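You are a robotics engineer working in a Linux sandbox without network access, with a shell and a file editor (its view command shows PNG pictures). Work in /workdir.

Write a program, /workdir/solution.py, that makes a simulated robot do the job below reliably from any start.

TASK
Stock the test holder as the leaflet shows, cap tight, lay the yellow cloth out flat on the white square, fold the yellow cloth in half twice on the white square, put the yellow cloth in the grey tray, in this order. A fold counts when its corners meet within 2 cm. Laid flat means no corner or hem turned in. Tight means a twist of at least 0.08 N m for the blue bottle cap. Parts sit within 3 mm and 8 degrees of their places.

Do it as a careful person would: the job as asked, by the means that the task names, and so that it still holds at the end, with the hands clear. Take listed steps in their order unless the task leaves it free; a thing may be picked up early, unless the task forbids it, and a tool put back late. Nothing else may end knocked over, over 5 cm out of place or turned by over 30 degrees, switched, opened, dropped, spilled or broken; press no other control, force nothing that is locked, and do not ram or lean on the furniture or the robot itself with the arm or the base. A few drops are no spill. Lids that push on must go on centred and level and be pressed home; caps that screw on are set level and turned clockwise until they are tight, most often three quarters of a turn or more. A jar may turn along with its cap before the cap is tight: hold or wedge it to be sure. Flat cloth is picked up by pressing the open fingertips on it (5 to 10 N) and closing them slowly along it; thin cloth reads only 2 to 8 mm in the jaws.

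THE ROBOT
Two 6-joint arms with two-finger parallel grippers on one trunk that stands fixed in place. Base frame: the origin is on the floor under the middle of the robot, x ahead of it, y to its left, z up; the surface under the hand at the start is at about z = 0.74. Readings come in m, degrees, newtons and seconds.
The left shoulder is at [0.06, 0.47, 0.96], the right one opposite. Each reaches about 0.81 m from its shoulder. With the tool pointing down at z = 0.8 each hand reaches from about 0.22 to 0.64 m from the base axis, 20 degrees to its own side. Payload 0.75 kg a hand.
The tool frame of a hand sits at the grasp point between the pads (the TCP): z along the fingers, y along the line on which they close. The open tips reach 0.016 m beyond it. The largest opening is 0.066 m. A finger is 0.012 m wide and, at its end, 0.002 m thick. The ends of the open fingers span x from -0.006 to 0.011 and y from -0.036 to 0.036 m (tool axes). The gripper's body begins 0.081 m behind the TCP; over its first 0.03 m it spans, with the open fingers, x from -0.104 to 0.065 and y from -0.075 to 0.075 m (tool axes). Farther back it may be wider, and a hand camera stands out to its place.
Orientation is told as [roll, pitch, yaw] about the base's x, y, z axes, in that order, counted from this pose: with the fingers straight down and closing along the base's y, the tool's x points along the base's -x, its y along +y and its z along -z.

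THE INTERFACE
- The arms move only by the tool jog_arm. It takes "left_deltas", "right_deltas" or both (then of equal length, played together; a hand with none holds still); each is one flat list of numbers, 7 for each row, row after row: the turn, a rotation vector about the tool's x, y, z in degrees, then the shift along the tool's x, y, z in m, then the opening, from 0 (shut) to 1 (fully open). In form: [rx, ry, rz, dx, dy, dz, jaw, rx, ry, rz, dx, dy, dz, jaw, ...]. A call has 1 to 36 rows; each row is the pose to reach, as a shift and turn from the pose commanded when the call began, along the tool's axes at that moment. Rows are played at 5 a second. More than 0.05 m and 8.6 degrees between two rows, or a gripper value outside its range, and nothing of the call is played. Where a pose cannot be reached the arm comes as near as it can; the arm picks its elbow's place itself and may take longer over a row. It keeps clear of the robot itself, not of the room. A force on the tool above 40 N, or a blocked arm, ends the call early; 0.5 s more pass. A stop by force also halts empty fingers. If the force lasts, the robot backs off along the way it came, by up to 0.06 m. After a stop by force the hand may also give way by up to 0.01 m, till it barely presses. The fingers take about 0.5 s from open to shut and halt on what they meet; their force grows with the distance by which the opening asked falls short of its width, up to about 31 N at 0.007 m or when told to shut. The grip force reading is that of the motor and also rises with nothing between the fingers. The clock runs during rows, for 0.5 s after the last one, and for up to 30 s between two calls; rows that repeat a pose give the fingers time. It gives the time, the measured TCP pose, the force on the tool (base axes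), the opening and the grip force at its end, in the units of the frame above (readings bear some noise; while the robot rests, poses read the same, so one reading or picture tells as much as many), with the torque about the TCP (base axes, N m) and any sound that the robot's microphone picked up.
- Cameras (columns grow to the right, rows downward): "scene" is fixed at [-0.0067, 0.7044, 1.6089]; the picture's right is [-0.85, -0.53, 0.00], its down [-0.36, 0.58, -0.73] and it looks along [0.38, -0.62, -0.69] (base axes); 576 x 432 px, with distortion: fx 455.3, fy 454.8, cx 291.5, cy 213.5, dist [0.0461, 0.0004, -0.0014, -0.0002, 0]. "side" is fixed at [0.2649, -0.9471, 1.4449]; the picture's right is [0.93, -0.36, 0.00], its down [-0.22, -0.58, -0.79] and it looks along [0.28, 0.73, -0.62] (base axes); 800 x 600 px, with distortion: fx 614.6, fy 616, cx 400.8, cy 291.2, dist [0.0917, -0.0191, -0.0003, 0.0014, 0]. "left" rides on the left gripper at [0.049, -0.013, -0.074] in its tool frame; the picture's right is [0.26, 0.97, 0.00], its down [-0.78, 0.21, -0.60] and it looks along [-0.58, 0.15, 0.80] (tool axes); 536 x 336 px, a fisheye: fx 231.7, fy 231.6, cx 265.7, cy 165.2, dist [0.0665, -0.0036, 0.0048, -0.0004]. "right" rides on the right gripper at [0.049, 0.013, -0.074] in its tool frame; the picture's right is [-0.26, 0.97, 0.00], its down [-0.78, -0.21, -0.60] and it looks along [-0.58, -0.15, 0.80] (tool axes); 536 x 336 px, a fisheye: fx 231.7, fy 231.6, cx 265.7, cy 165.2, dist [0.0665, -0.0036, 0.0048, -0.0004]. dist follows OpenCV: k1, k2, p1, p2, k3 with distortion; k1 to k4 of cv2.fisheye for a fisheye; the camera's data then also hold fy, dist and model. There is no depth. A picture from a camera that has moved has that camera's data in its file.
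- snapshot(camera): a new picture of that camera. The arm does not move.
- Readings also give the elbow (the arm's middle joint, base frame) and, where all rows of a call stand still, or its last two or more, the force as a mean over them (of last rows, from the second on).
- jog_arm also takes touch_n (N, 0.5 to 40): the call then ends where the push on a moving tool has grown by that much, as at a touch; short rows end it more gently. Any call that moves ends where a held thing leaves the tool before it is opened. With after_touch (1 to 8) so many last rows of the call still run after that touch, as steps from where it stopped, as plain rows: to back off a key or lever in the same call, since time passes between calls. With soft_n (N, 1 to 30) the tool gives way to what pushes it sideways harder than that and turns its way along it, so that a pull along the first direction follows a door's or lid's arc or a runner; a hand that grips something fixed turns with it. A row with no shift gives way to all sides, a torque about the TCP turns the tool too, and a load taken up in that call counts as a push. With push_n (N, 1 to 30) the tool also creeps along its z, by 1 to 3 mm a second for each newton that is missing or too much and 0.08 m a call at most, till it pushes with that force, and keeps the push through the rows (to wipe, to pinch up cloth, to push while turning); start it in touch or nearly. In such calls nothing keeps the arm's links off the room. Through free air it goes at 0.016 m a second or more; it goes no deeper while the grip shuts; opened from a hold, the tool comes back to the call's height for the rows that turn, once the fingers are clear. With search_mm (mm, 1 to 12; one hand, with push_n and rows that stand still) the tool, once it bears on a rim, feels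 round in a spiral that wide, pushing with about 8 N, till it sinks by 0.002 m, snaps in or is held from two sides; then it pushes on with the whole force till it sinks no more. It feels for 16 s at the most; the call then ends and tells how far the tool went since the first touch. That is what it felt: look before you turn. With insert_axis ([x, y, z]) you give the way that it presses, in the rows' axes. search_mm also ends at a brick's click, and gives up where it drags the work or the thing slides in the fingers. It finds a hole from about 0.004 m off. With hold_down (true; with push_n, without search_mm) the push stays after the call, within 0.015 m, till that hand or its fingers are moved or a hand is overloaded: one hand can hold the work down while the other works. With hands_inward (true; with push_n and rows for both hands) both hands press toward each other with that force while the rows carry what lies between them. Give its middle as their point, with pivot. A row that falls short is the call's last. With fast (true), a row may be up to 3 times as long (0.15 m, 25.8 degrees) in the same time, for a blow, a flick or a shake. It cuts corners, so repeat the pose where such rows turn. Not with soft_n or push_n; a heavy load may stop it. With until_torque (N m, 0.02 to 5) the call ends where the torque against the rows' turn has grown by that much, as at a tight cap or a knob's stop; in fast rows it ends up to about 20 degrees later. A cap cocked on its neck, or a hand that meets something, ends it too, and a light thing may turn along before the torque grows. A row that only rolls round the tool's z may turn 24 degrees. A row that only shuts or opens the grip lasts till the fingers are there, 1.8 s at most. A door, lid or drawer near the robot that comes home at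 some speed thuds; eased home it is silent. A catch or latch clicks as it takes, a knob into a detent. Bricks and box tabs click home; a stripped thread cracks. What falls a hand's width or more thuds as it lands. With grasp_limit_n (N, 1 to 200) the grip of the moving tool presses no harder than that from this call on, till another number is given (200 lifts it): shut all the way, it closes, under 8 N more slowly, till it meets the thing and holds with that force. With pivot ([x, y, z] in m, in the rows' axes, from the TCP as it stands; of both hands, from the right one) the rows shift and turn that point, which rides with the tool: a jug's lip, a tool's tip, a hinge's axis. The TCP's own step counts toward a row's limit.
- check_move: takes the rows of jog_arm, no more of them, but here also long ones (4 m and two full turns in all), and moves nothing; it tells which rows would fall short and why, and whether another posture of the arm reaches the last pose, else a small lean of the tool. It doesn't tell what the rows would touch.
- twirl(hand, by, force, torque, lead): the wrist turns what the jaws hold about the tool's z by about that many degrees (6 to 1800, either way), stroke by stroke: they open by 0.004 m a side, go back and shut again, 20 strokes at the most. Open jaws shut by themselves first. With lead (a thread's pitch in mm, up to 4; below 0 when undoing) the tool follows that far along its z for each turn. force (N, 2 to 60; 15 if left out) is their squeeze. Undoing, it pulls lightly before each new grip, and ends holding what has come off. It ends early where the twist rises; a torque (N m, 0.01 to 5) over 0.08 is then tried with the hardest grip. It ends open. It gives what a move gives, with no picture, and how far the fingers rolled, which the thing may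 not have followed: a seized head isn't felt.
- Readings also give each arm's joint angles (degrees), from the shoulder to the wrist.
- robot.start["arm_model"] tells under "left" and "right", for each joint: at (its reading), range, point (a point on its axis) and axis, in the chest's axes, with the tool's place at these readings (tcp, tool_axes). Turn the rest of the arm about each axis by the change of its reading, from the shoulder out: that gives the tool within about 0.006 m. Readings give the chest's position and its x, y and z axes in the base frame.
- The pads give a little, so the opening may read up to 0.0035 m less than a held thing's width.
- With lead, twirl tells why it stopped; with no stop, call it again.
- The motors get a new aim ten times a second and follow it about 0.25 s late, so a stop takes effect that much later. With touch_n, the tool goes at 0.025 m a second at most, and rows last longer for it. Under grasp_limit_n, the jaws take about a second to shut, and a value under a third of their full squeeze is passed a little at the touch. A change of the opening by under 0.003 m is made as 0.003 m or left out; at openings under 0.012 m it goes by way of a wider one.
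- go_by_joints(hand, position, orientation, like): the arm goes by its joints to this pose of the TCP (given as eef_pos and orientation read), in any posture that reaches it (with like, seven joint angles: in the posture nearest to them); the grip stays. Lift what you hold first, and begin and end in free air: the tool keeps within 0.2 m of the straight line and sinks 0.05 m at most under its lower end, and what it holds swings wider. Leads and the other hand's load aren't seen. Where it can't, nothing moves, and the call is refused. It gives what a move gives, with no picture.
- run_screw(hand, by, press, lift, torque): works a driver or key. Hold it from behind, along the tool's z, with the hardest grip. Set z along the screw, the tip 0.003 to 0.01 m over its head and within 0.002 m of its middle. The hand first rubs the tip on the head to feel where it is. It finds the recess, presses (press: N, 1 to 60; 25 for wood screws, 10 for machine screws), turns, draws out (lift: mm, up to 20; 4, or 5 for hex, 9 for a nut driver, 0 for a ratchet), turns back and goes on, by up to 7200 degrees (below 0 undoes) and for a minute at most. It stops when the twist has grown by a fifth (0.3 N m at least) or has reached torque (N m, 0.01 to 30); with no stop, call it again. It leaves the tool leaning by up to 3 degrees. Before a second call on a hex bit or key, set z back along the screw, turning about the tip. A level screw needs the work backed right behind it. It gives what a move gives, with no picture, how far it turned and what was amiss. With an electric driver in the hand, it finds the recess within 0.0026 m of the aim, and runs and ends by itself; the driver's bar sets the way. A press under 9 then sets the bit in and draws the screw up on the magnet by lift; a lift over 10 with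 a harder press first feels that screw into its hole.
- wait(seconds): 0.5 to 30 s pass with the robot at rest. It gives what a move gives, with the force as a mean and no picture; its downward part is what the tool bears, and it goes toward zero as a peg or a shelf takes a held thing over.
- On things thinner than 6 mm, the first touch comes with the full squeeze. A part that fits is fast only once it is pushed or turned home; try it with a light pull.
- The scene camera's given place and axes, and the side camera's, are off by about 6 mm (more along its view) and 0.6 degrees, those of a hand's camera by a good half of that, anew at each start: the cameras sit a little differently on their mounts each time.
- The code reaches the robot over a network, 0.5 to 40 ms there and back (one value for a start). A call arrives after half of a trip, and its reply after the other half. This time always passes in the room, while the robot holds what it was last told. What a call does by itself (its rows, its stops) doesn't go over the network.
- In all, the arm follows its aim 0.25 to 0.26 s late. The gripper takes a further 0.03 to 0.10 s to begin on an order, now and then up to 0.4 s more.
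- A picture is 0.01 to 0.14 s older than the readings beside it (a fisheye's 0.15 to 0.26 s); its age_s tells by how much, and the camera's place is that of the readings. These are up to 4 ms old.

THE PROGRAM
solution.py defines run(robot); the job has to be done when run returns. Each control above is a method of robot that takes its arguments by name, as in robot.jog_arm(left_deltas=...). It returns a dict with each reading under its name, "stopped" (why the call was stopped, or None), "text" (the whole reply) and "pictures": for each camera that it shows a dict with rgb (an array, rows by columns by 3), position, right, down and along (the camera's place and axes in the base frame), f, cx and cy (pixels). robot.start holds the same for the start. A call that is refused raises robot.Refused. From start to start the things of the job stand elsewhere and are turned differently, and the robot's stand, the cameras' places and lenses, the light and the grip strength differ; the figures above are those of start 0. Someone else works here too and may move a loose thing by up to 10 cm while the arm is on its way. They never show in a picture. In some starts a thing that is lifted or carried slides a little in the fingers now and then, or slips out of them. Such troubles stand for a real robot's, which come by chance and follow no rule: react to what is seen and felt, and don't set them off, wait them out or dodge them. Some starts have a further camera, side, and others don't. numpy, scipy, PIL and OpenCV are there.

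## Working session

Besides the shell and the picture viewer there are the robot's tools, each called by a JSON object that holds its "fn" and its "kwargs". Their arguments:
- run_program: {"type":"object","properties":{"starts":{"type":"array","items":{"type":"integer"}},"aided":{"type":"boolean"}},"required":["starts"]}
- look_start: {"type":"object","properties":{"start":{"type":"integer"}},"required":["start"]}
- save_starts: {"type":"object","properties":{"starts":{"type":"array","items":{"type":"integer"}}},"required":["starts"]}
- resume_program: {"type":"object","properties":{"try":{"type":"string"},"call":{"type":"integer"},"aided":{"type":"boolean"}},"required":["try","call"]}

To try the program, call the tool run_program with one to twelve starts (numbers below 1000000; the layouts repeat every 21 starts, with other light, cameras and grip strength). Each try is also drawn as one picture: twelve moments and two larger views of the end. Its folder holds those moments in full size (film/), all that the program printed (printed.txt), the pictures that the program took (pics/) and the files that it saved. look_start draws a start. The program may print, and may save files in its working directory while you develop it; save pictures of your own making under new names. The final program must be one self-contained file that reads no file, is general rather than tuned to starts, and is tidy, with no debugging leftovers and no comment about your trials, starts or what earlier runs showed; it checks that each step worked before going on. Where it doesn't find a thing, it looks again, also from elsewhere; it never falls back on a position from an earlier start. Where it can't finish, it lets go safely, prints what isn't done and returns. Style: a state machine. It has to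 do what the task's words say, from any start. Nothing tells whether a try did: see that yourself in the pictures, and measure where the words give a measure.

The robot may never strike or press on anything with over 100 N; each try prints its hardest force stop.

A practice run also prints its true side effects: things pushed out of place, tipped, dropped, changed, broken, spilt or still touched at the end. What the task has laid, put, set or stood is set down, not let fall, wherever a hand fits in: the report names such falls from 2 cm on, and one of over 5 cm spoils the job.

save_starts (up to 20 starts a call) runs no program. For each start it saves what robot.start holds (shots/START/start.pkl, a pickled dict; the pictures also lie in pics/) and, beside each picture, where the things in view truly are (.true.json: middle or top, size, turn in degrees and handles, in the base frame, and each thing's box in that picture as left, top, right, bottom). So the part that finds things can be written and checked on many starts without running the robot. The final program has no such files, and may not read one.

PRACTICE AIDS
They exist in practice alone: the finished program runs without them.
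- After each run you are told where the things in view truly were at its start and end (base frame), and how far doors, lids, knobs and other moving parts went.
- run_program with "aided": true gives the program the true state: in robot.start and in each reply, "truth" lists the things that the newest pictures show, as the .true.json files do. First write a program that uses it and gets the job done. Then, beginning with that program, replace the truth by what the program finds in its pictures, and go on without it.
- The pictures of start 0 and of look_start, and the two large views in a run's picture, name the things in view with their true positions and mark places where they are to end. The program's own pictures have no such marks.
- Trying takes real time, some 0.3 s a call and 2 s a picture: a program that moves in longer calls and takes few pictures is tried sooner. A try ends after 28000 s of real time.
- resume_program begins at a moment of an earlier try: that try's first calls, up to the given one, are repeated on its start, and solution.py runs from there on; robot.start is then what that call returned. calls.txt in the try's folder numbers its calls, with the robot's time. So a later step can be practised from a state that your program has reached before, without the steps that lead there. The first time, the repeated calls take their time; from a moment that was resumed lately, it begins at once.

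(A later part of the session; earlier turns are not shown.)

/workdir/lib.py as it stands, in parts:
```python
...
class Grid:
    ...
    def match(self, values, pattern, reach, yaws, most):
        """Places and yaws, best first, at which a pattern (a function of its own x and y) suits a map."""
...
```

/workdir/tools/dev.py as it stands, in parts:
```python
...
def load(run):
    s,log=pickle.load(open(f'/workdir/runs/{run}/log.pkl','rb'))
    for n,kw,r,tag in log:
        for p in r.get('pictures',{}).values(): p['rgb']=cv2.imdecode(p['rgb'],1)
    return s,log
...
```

{"fn": "run_program", "kwargs": {"starts": [5,9,17,26], "aided": true}}

```text
start 5: the program ran to its end; ended at 211 s after 137 calls; force stops 0; side effects: none; picture: runs/022_start5/film.png
truly, at the start (base frame, m): cleaner bottle middle [0.637, -0.376, 0.776], turned -72.0 degrees; black loupe middle [0.616, -0.499, 0.755], turned 135.0 degrees; orange brush middle [0.564, -0.127, 0.745], turned -179.0 degrees; green test cell middle [0.54, -0.357, 0.765], turned 7.0 degrees; green test cell middle [0.657, -0.323, 0.765], turned 22.0 degrees; green test cell middle [0.514, -0.209, 0.765], turned 102.0 degrees; blue bottle cap middle [0.66, -0.197, 0.747], turned -155.0 degrees; yellow cloth middle [0.39, -0.141, 0.76], its own corners [[0.358, -0.048, 0.741], [0.304, -0.153, 0.748], [0.351, -0.224, 0.741], [0.462, -0.125, 0.741]], 32% lying open; white square top [0.435, 0.09, 0.74], turned -90.0 degrees; grey tray top [0.355, -0.458, 0.743], turned -93.0 degrees; grey tray middle [0.355, -0.458, 0.751], turned -93.0 degrees; green safe speaker middle [0.347, -0.586, 0.756], turned -90.0 degrees; silver power switch middle [0.305, -0.586, 0.757], turned -90.0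 degrees
truly, at the end (base frame, m): cleaner bottle middle [0.637, -0.376, 0.776], turned -72.0 degrees; black loupe middle [0.616, -0.499, 0.755], turned 135.0 degrees; orange brush middle [0.564, -0.127, 0.745], turned -179.0 degrees; green test cell middle [0.54, -0.357, 0.765], turned 7.0 degrees; green test cell middle [0.657, -0.323, 0.765], turned 22.0 degrees; green test cell middle [0.514, -0.209, 0.765], turned 102.0 degrees; blue bottle cap middle [0.66, -0.197, 0.747], turned -155.0 degrees; yellow cloth middle [0.411, 0.03, 0.744], its own corners [[0.312, 0.13, 0.741], [0.309, -0.093, 0.741], [0.558, -0.07, 0.741], [0.492, 0.157, 0.741]], 86% lying open; white square top [0.435, 0.09, 0.74], turned -90.0 degrees; grey tray top [0.355, -0.458, 0.743], turned -93.0 degrees; leaflet middle [0.818, -0.315, 0.873], turned -89.0 degrees; grey tray middle [0.355, -0.458, 0.751], turned -93.0 degrees

start 9: the program ran to its end; ended at 85 s after 53 calls; force stops 0; side effects: wj wipe is still touched; picture: runs/022_start9/film.png
truly, at the start (base frame, m): cleaner bottle middle [0.559, -0.221, 0.776], turned 163.0 degrees; black loupe middle [0.621, 0.003, 0.755], turned -69.0 degrees; orange brush middle [0.639, -0.094, 0.745], turned 164.0 degrees; green test cell middle [0.58, -0.318, 0.765], turned 53.0 degrees; green test cell middle [0.538, -0.13, 0.765], turned 150.0 degrees; green test cell middle [0.666, -0.165, 0.765], turned -96.0 degrees; blue bottle cap middle [0.671, -0.452, 0.747], turned -171.0 degrees; yellow cloth middle [0.414, -0.223, 0.757], its own corners [[0.374, -0.148, 0.741], [0.335, -0.24, 0.748], [0.38, -0.318, 0.746], [0.501, -0.217, 0.741]], 31% lying open; white square top [0.435, 0.09, 0.74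], turned -90.0 degrees; grey tray top [0.357, -0.426, 0.743], turned -83.0 degrees; folded blue t-shirt middle [0.454, 0.736, 0.769], turned -89.0 degrees; folded blue t-shirt middle [0.459, 0.742, 0.75], turned -91.0 degrees; grey tray middle [0.357, -0.426, 0.751], turned -83.0 degrees; blue t-shirt middle [0.505, 0.417, 0.757], its own corners (two of the hem, then the upper outer ends) [[0.35, 0.239, 0.767], [0.602, 0.361, 0.796], [0.644, 0.41, 0.799], [0.304, 0.541, 0.744]], the middle of its top edge [0.587, 0.537, 0.757], 30% lying open; silver power switch middle [0.305, -0.586, 0.757], turned -90.0 degrees; green safe speaker middle [0.347, -0.586, 0.756], turned -90.0 degrees
truly, at the end (base frame, m): cleaner bottle middle [0.559, -0.221, 0.776], turned 163.0 degrees; black loupe middle [0.621, 0.003, 0.755], turned -69.0 degrees; orange brush middle [0.639, -0.094, 0.745], turned 164.0 degrees; green test cell middle [0.58, -0.318, 0.765], turned 53.0 degrees; green test cell middle [0.538, -0.13, 0.765], turned 150.0 degrees; green test cell middle [0.666, -0.165, 0.765], turned -96.0 degrees; blue bottle cap middle [0.671, -0.452, 0.747], turned -171.0 degrees; yellow cloth middle [0.236, 0.005, 0.979], its own corners [[0.251, 0.152, 1.013], [0.209, 0.006, 0.859], [0.233, -0.097, 0.92], [0.242, -0.01, 0.93]], 23% lying open; white square top [0.435, 0.09, 0.74], turned -90.0 degrees; grey tray top [0.357, -0.426, 0.743], turned -83.0 degrees

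start 17: the program ran to its end; ended at 222 s after 158 calls; force stops 1, the hardest at 40 N; side effects: none; picture: runs/022_start17/film.png
truly, at the start (base frame, m): cleaner bottle middle [0.572, -0.107, 0.776], turned 79.0 degrees; black loupe middle [0.518, -0.3, 0.755], turned -3.0 degrees; orange brush middle [0.579, -0.196, 0.745], turned -164.0 degrees; green test cell middle [0.571, -0.294, 0.765], turned 42.0 degrees; green test cell middle [0.657, -0.187, 0.765], turned -159.0 degrees; green test cell middle [0.662, -0.395, 0.765], turned -113.0 degrees; blue bottle cap middle [0.62, -0.387, 0.747], turned -159.0 degrees; yellow cloth middle [0.33, -0.18, 0.76], its own corners [[0.309, -0.111, 0.741], [0.261, -0.184, 0.741], [0.305, -0.255, 0.741], [0.412, -0.165, 0.74]], 26% lying open; white square top [0.435, 0.09, 0.74], turned -90.0 degrees; grey tray top [0.341, -0.456, 0.743], turned -91.0 degrees; grey tray middle [0.341, -0.456, 0.751], turned -91.0 degrees; green safe speaker middle [0.347, -0.586, 0.756], turned -90.0 degrees; silver power switch middle [0.305, -0.586, 0.757], turned -90.0 degrees; green safe speaker middle [0.347, -0.622, 0.756], turned -90.0 degrees; silver power switch middle [0.305, -0.622, 0.757], turned -90.0 degrees; green safe speaker middle [0.347, -0.658, 0.756], turned -90.0 degrees
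truly, at the end (base frame, m): cleaner bottle middle [0.617, -0.082, 0.757], turned 119.0 degrees; black loupe middle [0.518, -0.3, 0.755], turned -3.0 degrees; orange brush middle [0.579, -0.196, 0.745], turned -164.0 degrees; green test cell middle [0.571, -0.294, 0.765], turned 42.0 degrees; green test cell middle [0.657, -0.187, 0.765], turned -159.0 degrees; green test cell middle [0.662, -0.395, 0.765], turned -113.0 degrees; blue bottle cap middle [0.62, -0.387, 0.747], turned -159.0 degrees; yellow cloth middle [0.386, -0.036, 0.755], its own corners [[0.291, -0.005, 0.741], [0.341, -0.118, 0.748], [0.505, -0.109, 0.753], [0.422, 0.035, 0.746]], 36% lying open; white square top [0.435, 0.09, 0.74], turned -90.0 degrees; grey tray top [0.341, -0.456, 0.743], turned -91.0 degrees; blue t-shirt middle [0.505, 0.417, 0.757], its own corners (two of the hem, then the upper outer ends) [[0.35, 0.239, 0.767], [0.602, 0.361, 0.796], [0.644, 0.41, 0.799], [0.304, 0.541, 0.744]], the middle of its top edge [0.587, 0.537, 0.757], 30% lying open; grey tray middle [0.341, -0.456, 0.751], turned -91.0 degrees

start 26: the program ran to its end; ended at 236 s after 172 calls; force stops 0; side effects: none; picture: runs/022_start26/film.png
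truly, at the start (base frame, m): cleaner bottle middle [0.637, -0.376, 0.776], turned -72.0 degrees; black loupe middle [0.616, -0.499, 0.755], turned 135.0 degrees; orange brush middle [0.564, -0.127, 0.745], turned -179.0 degrees; green test cell middle [0.54, -0.357, 0.765], turned 7.0 degrees; green test cell middle [0.657, -0.323, 0.765], turned 22.0 degrees; green test cell middle [0.514, -0.209, 0.765], turned 102.0 degrees; blue bottle cap middle [0.66, -0.197, 0.747], turned -155.0 degrees; yellow cloth middle [0.39, -0.141, 0.76], its own corners [[0.358, -0.048, 0.741], [0.304, -0.153, 0.748], [0.351, -0.224, 0.741], [0.462, -0.125, 0.741]], 32% lying open; white square top [0.435, 0.09, 0.74], turned -90.0 degrees; grey tray top [0.355, -0.458, 0.743], turned -93.0 degrees; grey tray middle [0.355, -0.458, 0.751], turned -93.0 degrees; silver power switch middle [0.305, -0.586, 0.757], turned -90.0 degrees; green safe speaker middle [0.347, -0.586, 0.756], turned -90.0 degrees; silver power switch middle [0.305, -0.622, 0.757], turned -90.0 degrees; green safe speaker middle [0.347, -0.622, 0.756], turned -90.0 degrees; white parts board middle [0.325, -0.64, 0.747], turned -90.0 degrees
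truly, at the end (base frame, m): cleaner bottle middle [0.637, -0.376, 0.776], turned -72.0 degrees; black loupe middle [0.616, -0.499, 0.755], turned 135.0 degrees; orange brush middle [0.564, -0.127, 0.745], turned -179.0 degrees; green test cell middle [0.54, -0.357, 0.765], turned 7.0 degrees; green test cell middle [0.657, -0.323, 0.765], turned 22.0 degrees; green test cell middle [0.514, -0.209, 0.765], turned 102.0 degrees; blue bottle cap middle [0.66, -0.197, 0.747], turned -155.0 degrees; yellow cloth middle [0.363, 0.037, 0.745], its own corners [[0.321, -0.067, 0.744], [0.452, 0.032, 0.741], [0.317, 0.158, 0.741], [0.48, 0.039, 0.747]], 44% lying open; white square top [0.435, 0.09, 0.74], turned -90.0 degrees; grey tray top [0.355, -0.458, 0.743], turned -93.0 degrees; blue t-shirt middle [0.505, 0.418, 0.757], its own corners (two of the hem, then the upper outer ends) [[0.356, 0.243, 0.758], [0.602, 0.361, 0.796], [0.644, 0.41, 0.799], [0.304, 0.541, 0.744]], the middle of its top edge [0.587, 0.537, 0.757], 30% lying open; grey tray middle [0.355, -0.458, 0.751], turned -93.0 degrees
```

```bash
cd /workdir; for s in 5 9 17 26; do echo == $s; tail -n +2 runs/022_start$s/out.txt | grep "FAIL\|stopp\|pinch\|Error\|Failed" | cut -c1-150 | head -14; done; grep stretch runs/022_start5/out.txt | head -22; python3 tools/sh.py 6 260 022_start5 022_start17 022_start26
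```

```text
== 5
   pinch t 27.7 p [347.  -55.4 756.8] F [-1.6  1.8 13. ] open 0.0064 gf 5.8 
   pinch t 61.7 p [386.4  48.1 757.9] F [-3.4 -3.7 13.8] open 0.005 gf 4.2 
   pinch t 98.0 p [408.8  56.9 761.7] F [-1.   1.7  1.8] open 0.002 gf 21.2 
   pinch t 98.0 p [320.9 -76.3 756.5] F [1.8 2.2 1.6] open 0.0018 gf 20.8 
   pinch t 159.2 p [327.2 -66.  764. ] F [-4.9 10.3  1.4] open 0.0015 gf 15.4 
   pinch t 159.2 p [538.9 -49.2 760. ] F [-2.6 -2.9  1.1] open 0.0 gf 15.5 
   pinch t 206.1 p [319.  -71.8 762.2] F [ 0.5 -1.   0.8] open 0.0017 gf 20.6 
   pinch t 206.1 p [545.9 -49.2 759.3] F [-3.2 -2.8  1. ] open 0.0 gf 13.4 
== 9
   pinch t 30.9 p [ 369.8 -171.1  757.2] F [2.  0.2 2.1] open 0.0048 gf 5.7 
   pinch t 77.1 p [376.   68.9 758.6] F [ 0.4 -0.2 14.4] open 0.0041 gf 4.6 
   pinch t 77.1 p [469.4 -62.8 756.7] F [-5.4 -6.3 13.9] open 0.0048 gf 5.7 
TypeError: cannot unpack non-iterable NoneType object
== 17
   pinch t 25.2 p [ 287.8 -118.4  755.5] F [-4.6 -1.2 15.8] open 0.002 gf 24.0 
   pinch t 59.6 p [405.   27.  756.5] F [-2.  -6.  14.4] open 0.006 gf 5.0 
   pinch t 97.8 p [306.9 -30.1 756. ] F [ 2.3 -4.   1.4] open 0.0024 gf 24.1 
   pinch t 97.8 p [ 335.9 -195.4  755.8] F [-0.5 -0.2  2.1] open 0.0016 gf 23.0 
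   pinch t 147.9 p [506.9  23.2 755.1] F [-4.1  2.6 11.6] open 0.001 gf 3.4 
   pinch t 147.9 p [318.3 -33.9 755.5] F [-0.3 -0.3 15.8] open 0.002 gf 23.6 
     stretch 0.278 -8.0 [-4.5  4.2  0.1] [0.1 1.2 1. ] 0.0 0.002 stopped in row 1 (left hand): the force on the tool passed its limit at 40 N (the rea
   pinch t 200.4 p [343.9 -41.7 755.9] F [-1.6 -3.7 15.4] open 0.0012 gf 6.2 
== 26
   pinch t 29.1 p [344.7 -54.5 756.7] F [-1.2  1.2 15.2] open 0.0053 gf 5.3 
   pinch t 57.8 p [385.8  26.3 757.4] F [ 3.3  3.8 14.8] open 0.0034 gf 33.3 
   pinch t 104.7 p [444.8 -32.8 762.3] F [-0.1 -0.3  0.4] open 0.0015 gf 32.6 
   pinch t 104.7 p [ 395.4 -158.8  757.1] F [ 0.  -0.1  0.2] open 0.0009 gf 0.0 
   pinch t 154.9 p [395.6 137.9 758.3] F [ 1.1  0.1 11.3] open 0.0009 gf 32.8 
   pinch t 197.3 p [441.  128.9 759.2] F [ 1.3 -1.1  0.9] open 0.0022 gf 33.0 
   pinch t 197.3 p [349.5   1.9 758.3] F [0.4 1.  2. ] open 0.0043 gf 7.4 
     stretch 0.165 3.2 [ 5.8 -7.8 -1.4] [ 4.9  6.4 -2.4] 0.002 0.0018 
     stretch 0.18 1.2 [ 7.3 -9.6 -1.6] [ 4.7  6.2 -1.4] 0.002 0.0018 
     stretch 0.195 -0.8 [ 7.9 -9.6 -1.3] [ 3.5  7.7 -2.1] 0.002 0.0018 
     stretch 0.21 2.8 [ 8.5 -9.3 -1.1] [ 4.2  7.5 -1.5] 0.002 0.0018 
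     stretch 0.225 14.5 [  5.7 -11.7  -1.9] [ 6.4  9.8 -2.2] 0.002 0.0018 
```

View /workdir/view/a.png

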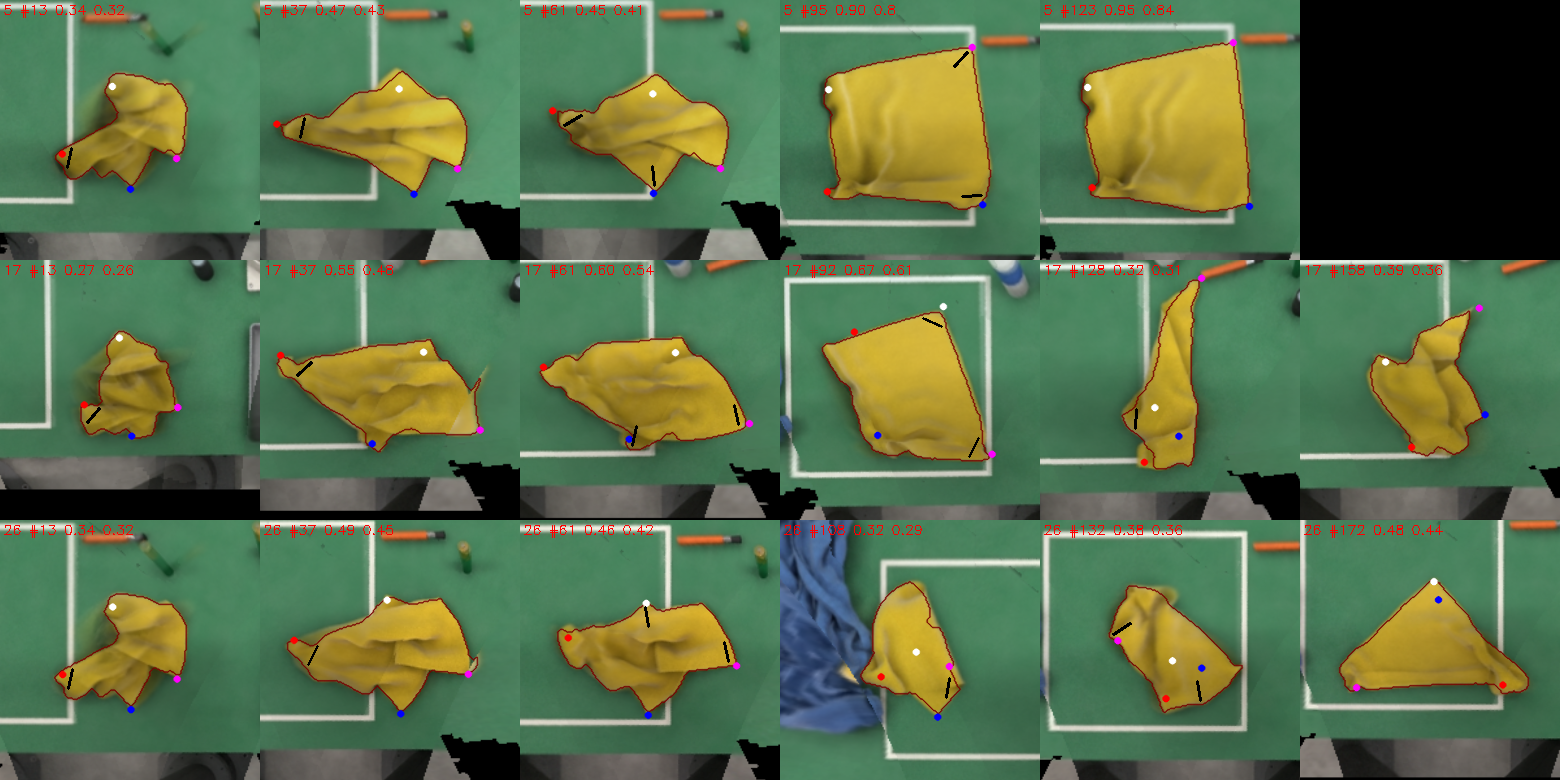

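```bash
cd /workdir; cat > tools/calls.py <<'E'
import sys,pickle,numpy as np
s,log=pickle.load(open(f'/workdir/runs/{sys.argv[1]}/log.pkl','rb'))
for rng in sys.argv[2:]:
  a,b=map(int,rng.split('-'))
  for k in range(a,min(b,len(log))+1):
    n,kw,r,tag=log[k-1]
    if 't' not in r or n=='snapshot': print(k,n,r.get('refused','')); continue
    o=''
    for h in ('left','right'):
        if h+'_deltas' in kw or kw.get('hand')==h:
            d=np.reshape(kw.get(h+'_deltas',[0]*7),(-1,7)); o+=f" |{h[0]} n{len(d)} dz{d[-1,5]*1e3:.0f} j{d[-1,6]*66:.0f} p{(np.array(r[h+'_eef_pos'])*1e3).round().astype(int).tolist()} F{r[h+'_wrist_force']} o{r[h+'_opening']*1e3:.1f} g{r[h+'_gripper_force']:.0f}"
    print(k,n[:3],r['t'],o.replace(', ',','),(r.get('stopped') or '')[8:70])
E
python3 tools/calls.py 022_start5 18-25 65-76 100-110; python3 tools/calls.py 022_start26 65-80
```

```text
18 jog 21.2  |r n4 dz0 j14 p[347,-58,757] F[0.4,2.2,14.1] o13.9 g2 
19 jog 26.7  |r n1 dz0 j0 p[345,-56,757] F[-1.8,1.8,13.0] o6.4 g6 
20 jog 27.7  |r n2 dz0 j0 p[345,-56,757] F[-1.1,2.2,12.5] o6.4 g6 
21 jog 30.7  |r n12 dz-24 j0 p[389,57,765] F[0.8,-1.0,2.4] o2.0 g21 
22 jog 31.5  |r n1 dz14 j0 p[389,57,759] F[-5.5,-7.3,10.5] o1.8 g21 
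23 jog 32.4  |r n1 dz0 j14 p[391,56,758] F[3.1,2.9,10.4] o13.6 g0 
24 jog 33.9  |r n4 dz0 j30 p[396,53,758] F[5.0,2.1,10.8] o29.0 g0 
25 jog 35.5  |r n5 dz-93 j30 p[389,59,826] F[-0.1,1.7,-4.6] o29.5 g0 
65 jog 93.4  |l n1 dz14 j30 p[405,61,761] F[-5.0,6.7,16.3] o30.5 g0 |r n1 dz11 j30 p[317,-78,756] F[0.4,-0.2,13.0] o29.4 g0 
66 jog 95.7  |l n4 dz0 j14 p[406,62,762] F[-0.4,0.6,3.1] o12.5 g2 |r n4 dz0 j14 p[319,-78,756] F[1.8,2.5,2.0] o12.6 g0 in row 4 (right hand): the held thing left the tool; the comma
67 jog 97.0  |l n1 dz0 j0 p[407,61,764] F[-1.2,1.7,2.3] o2.0 g21 |r n1 dz0 j0 p[320,-77,756] F[2.0,2.1,1.1] o1.8 g21 
68 jog 98.0  |l n2 dz0 j0 p[407,61,764] F[-1.6,1.3,1.7] o2.0 g21 |r n2 dz0 j0 p[320,-77,756] F[1.2,2.6,2.2] o1.8 g21 
69 jog 99.3  |l n4 dz-126 j0 p[404,58,876] F[1.2,0.0,-3.7] o2.0 g21 |r n4 dz-127 j0 p[315,-76,872] F[0.7,-0.1,-3.0] o1.8 g21 
70 jog 100.1  |l n1 dz6 j0 p[406,61,876] F[5.8,-7.8,-1.4] o2.0 g21 |r n1 dz8 j0 p[310,-82,869] F[4.9,6.4,-2.4] o1.8 g21 
71 jog 100.8  |l n1 dz-0 j0 p[412,69,874] F[7.3,-9.6,-1.6] o2.0 g21 |r n1 dz0 j0 p[306,-88,869] F[4.7,6.2,-1.4] o1.8 g21 
72 jog 101.5  |l n1 dz-0 j0 p[416,76,874] F[7.9,-9.6,-1.3] o2.0 g21 |r n1 dz-0 j0 p[301,-95,868] F[3.5,7.7,-2.1] o1.8 g21 
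73 jog 102.2  |l n1 dz-0 j0 p[418,81,875] F[8.5,-9.3,-1.1] o2.0 g21 |r n1 dz0 j0 p[297,-101,869] F[4.2,7.5,-1.5] o1.8 g21 
74 jog 103.0  |l n1 dz-0 j0 p[417,80,874] F[5.7,-11.7,-1.9] o2.0 g21 |r n1 dz0 j0 p[295,-105,871] F[6.4,9.8,-2.2] o1.8 g21 
75 jog 106.3  |l n13 dz-157 j0 p[591,146,1031] F[-10.2,5.0,-3.3] o2.0 g21 |r n13 dz-162 j0 p[590,-83,1029] F[-9.8,-5.8,-2.0] o2.0 g21 
76 snapshot 
100 jog 153.2  |r n17 dz173 j30 p[530,-48,824] F[-10.6,-8.8,0.9] o31.8 g0 
101 jog 154.5  |l n4 dz71 j30 p[327,-58,762] F[-2.5,4.4,6.2] o29.8 g0 |r n4 dz65 j30 p[535,-50,759] F[-8.1,-6.6,1.8] o31.8 g0 
102 jog 155.8  |l n1 dz15 j30 p[327,-59,762] F[-4.6,9.6,15.6] o29.8 g0 |r n1 dz19 j30 p[536,-50,758] F[-5.1,-5.4,13.5] o30.2 g2 
103 jog 157.0  |l n4 dz0 j14 p[327,-60,762] F[0.4,-0.1,3.0] o26.6 g0 |r n4 dz0 j14 p[537,-50,758] F[-7.1,-5.7,0.9] o23.2 g1 in row 1 (right hand): the held thing left the tool; the comma
104 jog 158.3  |l n1 dz0 j0 p[327,-60,764] F[-5.4,10.5,1.5] o1.5 g16 |r n1 dz0 j0 p[537,-50,759] F[-2.4,-2.4,1.3] o0.0 g16 
105 jog 159.2  |l n2 dz0 j0 p[327,-60,764] F[-4.0,10.1,0.7] o1.5 g15 |r n2 dz0 j0 p[537,-50,759] F[-2.5,-2.0,0.0] o0.0 g16 
106 jog 160.0  |l n1 dz20 j0 p[328,-60,762] F[-0.4,-2.0,10.6] o1.5 g16 |r n1 dz17 j0 p[537,-49,758] F[-4.2,-4.9,9.6] o0.0 g16 
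107 jog 160.7  |l n1 dz0 j14 p[328,-60,762] F[-2.7,3.9,11.1] o12.5 g0 |r n1 dz0 j14 p[535,-46,758] F[-4.8,-3.6,12.1] o13.7 g0 
108 jog 162.2  |l n4 dz0 j30 p[328,-63,762] F[1.7,-7.2,9.0] o29.1 g0 |r n4 dz0 j30 p[529,-41,758] F[1.0,3.3,13.0] o29.3 g0 
109 jog 163.8  |l n5 dz-95 j30 p[330,-60,822] F[-0.3,-2.4,-4.5] o29.8 g0 |r n5 dz-95 j30 p[534,-51,824] F[1.2,0.8,-3.5] o30.2 g0 
110 go_ 164.6  |l n1 dz0 j0 p[331,-61,823] F[3.1,-7.2,-0.2] o29.8 g0 
65 jog 90.4  |l n18 dz195 j30 p[444,-27,830] F[-8.0,8.6,0.3] o30.1 g0 
66 jog 94.6  |r n16 dz176 j30 p[394,-157,826] F[-1.9,-1.6,1.3] o29.1 g0 
67 jog 95.9  |l n4 dz61 j30 p[448,-26,766] F[-8.4,8.7,4.8] o30.1 g0 |r n4 dz70 j30 p[393,-159,760] F[0.1,1.5,2.6] o29.1 g0 
68 jog 96.7  |l n1 dz19 j30 p[449,-27,765] F[2.6,-1.0,17.0] o30.1 g1 |r n1 dz11 j30 p[392,-160,757] F[-0.6,-0.5,14.0] o29.1 g0 
69 jog 98.2  |l n4 dz0 j14 p[446,-27,766] F[-6.6,7.8,2.0] o20.5 g0 |r n4 dz0 j14 p[394,-159,757] F[-2.2,-1.9,0.9] o20.5 g1 in row 2 (right hand): the held thing left the tool; the comma
70 jog 103.7  |l n1 dz0 j0 p[447,-28,766] F[-0.4,-0.3,0.1] o1.5 g33 |r n1 dz0 j0 p[394,-159,757] F[0.2,-0.3,-0.7] o0.9 g0 
71 jog 104.7  |l n2 dz0 j0 p[447,-28,766] F[0.0,0.5,0.5] o1.5 g33 |r n2 dz0 j0 p[394,-159,757] F[0.3,-0.4,-0.2] o0.9 g0 
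72 jog 106.0  |l n4 dz-118 j0 p[447,-26,876] F[0.5,-1.0,-3.2] o1.5 g33 |r n4 dz-126 j0 p[392,-160,873] F[0.5,0.3,-3.4] o0.0 g26 
73 jog 106.8  |l n1 dz5 j0 p[448,-19,872] F[11.1,-10.8,-1.5] o1.5 g33 |r n1 dz6 j0 p[388,-166,871] F[6.4,5.9,-2.4] o0.0 g26 
74 jog 107.5  |l n1 dz-2 j0 p[452,-12,871] F[9.9,-12.2,-1.3] o1.5 g33 |r n1 dz-0 j0 p[384,-173,870] F[5.8,5.9,-1.6] o0.0 g26 
75 jog 108.2  |l n1 dz-2 j0 p[454,-4,871] F[10.2,-11.2,-1.8] o1.5 g34 |r n1 dz-0 j0 p[382,-180,870] F[5.7,5.4,-2.0] o0.0 g26 
76 jog 109.0  |l n1 dz-2 j0 p[457,2,871] F[10.1,-10.6,-1.7] o1.5 g33 |r n1 dz-0 j0 p[379,-187,871] F[5.1,5.8,-1.8] o0.0 g26 
77 jog 109.7  |l n1 dz-2 j0 p[460,9,871] F[10.5,-9.8,-1.2] o1.5 g33 |r n1 dz-0 j0 p[376,-193,870] F[5.9,5.9,-2.7] o0.0 g25 
78 jog 110.5  |l n1 dz-2 j0 p[463,15,870] F[9.8,-10.2,-1.9] o1.5 g33 |r n1 dz-0 j0 p[372,-200,870] F[5.1,6.0,-0.9] o0.0 g26 
79 jog 111.2  |l n1 dz-2 j0 p[466,22,871] F[10.1,-10.4,-2.2] o1.5 g33 |r n1 dz-0 j0 p[370,-208,871] F[5.3,4.7,-1.4] o0.0 g25 
80 jog 111.9  |l n1 dz-2 j0 p[470,29,872] F[9.7,-9.6,-2.3] o1.5 g33 |r n1 dz-0 j0 p[368,-215,870] F[5.5,4.4,-1.1] o0.0 g26 
```

```bash
cd /workdir; python3 - <<'E'
import pickle,re,glob
s,log=pickle.load(open('runs/022_start26/log.pkl','rb'))
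for k in (69,70): print([l for l in log[k-1][2]['text'].split('\n') if not re.match(r'(t:|left_|right_|chest)',l)], [x for x in log[k-1][2] if not x.startswith(('left_','right_'))])
# all closings
for f in sorted(glob.glob('runs/00[789]*/log.pkl')+glob.glob('runs/010*/log.pkl')+glob.glob('runs/022*/log.pkl')):
    s,log=pickle.load(open(f,'rb')); last={'left':1,'right':1}; t=0; out=[]
    for k,(n,kw,r,tag) in enumerate(log):
        if 't' not in r: continue
        for h in last:
            if h+'_deltas' in kw:
                j=kw[h+'_deltas'][-1]
                if j==0 and last[h]>0:
                    nx=[x[2] for x in log[k+1:k+4] if 't' in x[2]]
                    out.append(f"{'P' if 'push_n' in kw else ''}{r['t']-t:.1f}s o{r[h+'_opening']*1e3:.1f} g{r[h+'_gripper_force']:.0f}{'!' if r['stopped'] else ''}>{nx[1][h+'_opening']*1e3:.1f}/{nx[1][h+'_gripper_force']:.0f}")
                last[h]=j
        t=r['t']
    print(f[5:-8],' ; '.join(out))
E
```

```text
["left joints allow a turn about the tool's z of: [140.0, -210.0]", "right joints allow a turn about the tool's z of: [50.0, -290.0]", 'stopped in row 2 (right hand): the held thing left the tool; the commanded pose is now the measured one'] ['stopped', 'text', 't', "left joints allow a turn about the tool's z of", "right joints allow a turn about the tool's z of", 'chest position', 'chest axes', 'stopped in row 2 (right hand)', 'pictures']
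["left joints allow a turn about the tool's z of: [140.0, -210.0]", "right joints allow a turn about the tool's z of: [50.0, -290.0]"] ['stopped', 'text', 't', "left joints allow a turn about the tool's z of", "right joints allow a turn about the tool's z of", 'chest position', 'chest axes', 'pictures']
007_start21 P3.3s o3.4 g34>3.4/32
007_start26 P3.3s o4.7 g33>4.7/33
007_start3 P4.6s o3.2 g33>3.1/33
008_start21 P3.1s o1.5 g27>1.5/26
008_start26 P3.1s o1.9 g33>1.9/33
009_start21 P3.0s o3.1 g32>3.1/33
009_start26 P3.9s o4.0 g33>3.7/33 ; P7.7s o3.7 g6>1.9/33 ; P2.5s o0.0 g26>0.0/26
010_start21 P7.7s o1.5 g9>1.5/9 ; P2.3s o0.0 g25>0.0/26 ; P1.9s o0.0 g26>0.0/26
010_start26 P2.2s o0.0 g26>0.0/26 ; P1.7s o1.5 g33>1.5/33 ; P7.9s o0.0 g30>0.0/30
010_start37 P1.9s o0.0 g17>0.0/16 ; P2.7s o1.2 g15>1.0/15 ; P3.7s o1.7 g21>1.7/21
022_start17 1.3s o2.0 g24>2.0/24 ; 5.5s o6.0 g5>2.0/24 ; 0.9s o2.4 g24>2.4/24 ; 0.9s o1.6 g24>1.6/24 ; 5.5s o1.0 g4>0.0/0 ; 5.5s o2.0 g24>2.0/24 ; 5.5s o1.2 g6>0.8/6
022_start26 5.5s o5.3 g5>1.5/33 ; 0.9s o3.4 g33>1.5/33 ; 5.5s o1.5 g33>1.5/33 ; 5.5s o0.9 g0>0.0/26 ; 1.1s o0.9 g33>0.6/33 ; 5.6s o2.2 g33>2.2/33 ; 5.6s o4.3 g8>1.5/33
022_start5 5.5s o6.4 g6>2.0/21 ; 5.6s o5.0 g4>2.0/22 ; 1.3s o2.0 g21>2.0/21 ; 1.3s o1.8 g21>1.8/21 ; 1.3s o1.5 g16>1.5/16 ; 1.3s o0.0 g16>0.0/16 ; 1.2s o1.7 g21>1.7/21 ; 1.2s o0.0 g13>0.0/14
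022_start9 5.5s o4.8 g6>2.4/33 ; 5.5s o4.1 g5>1.4/33 ; 5.5s o5.1 g5>1.4/33
```

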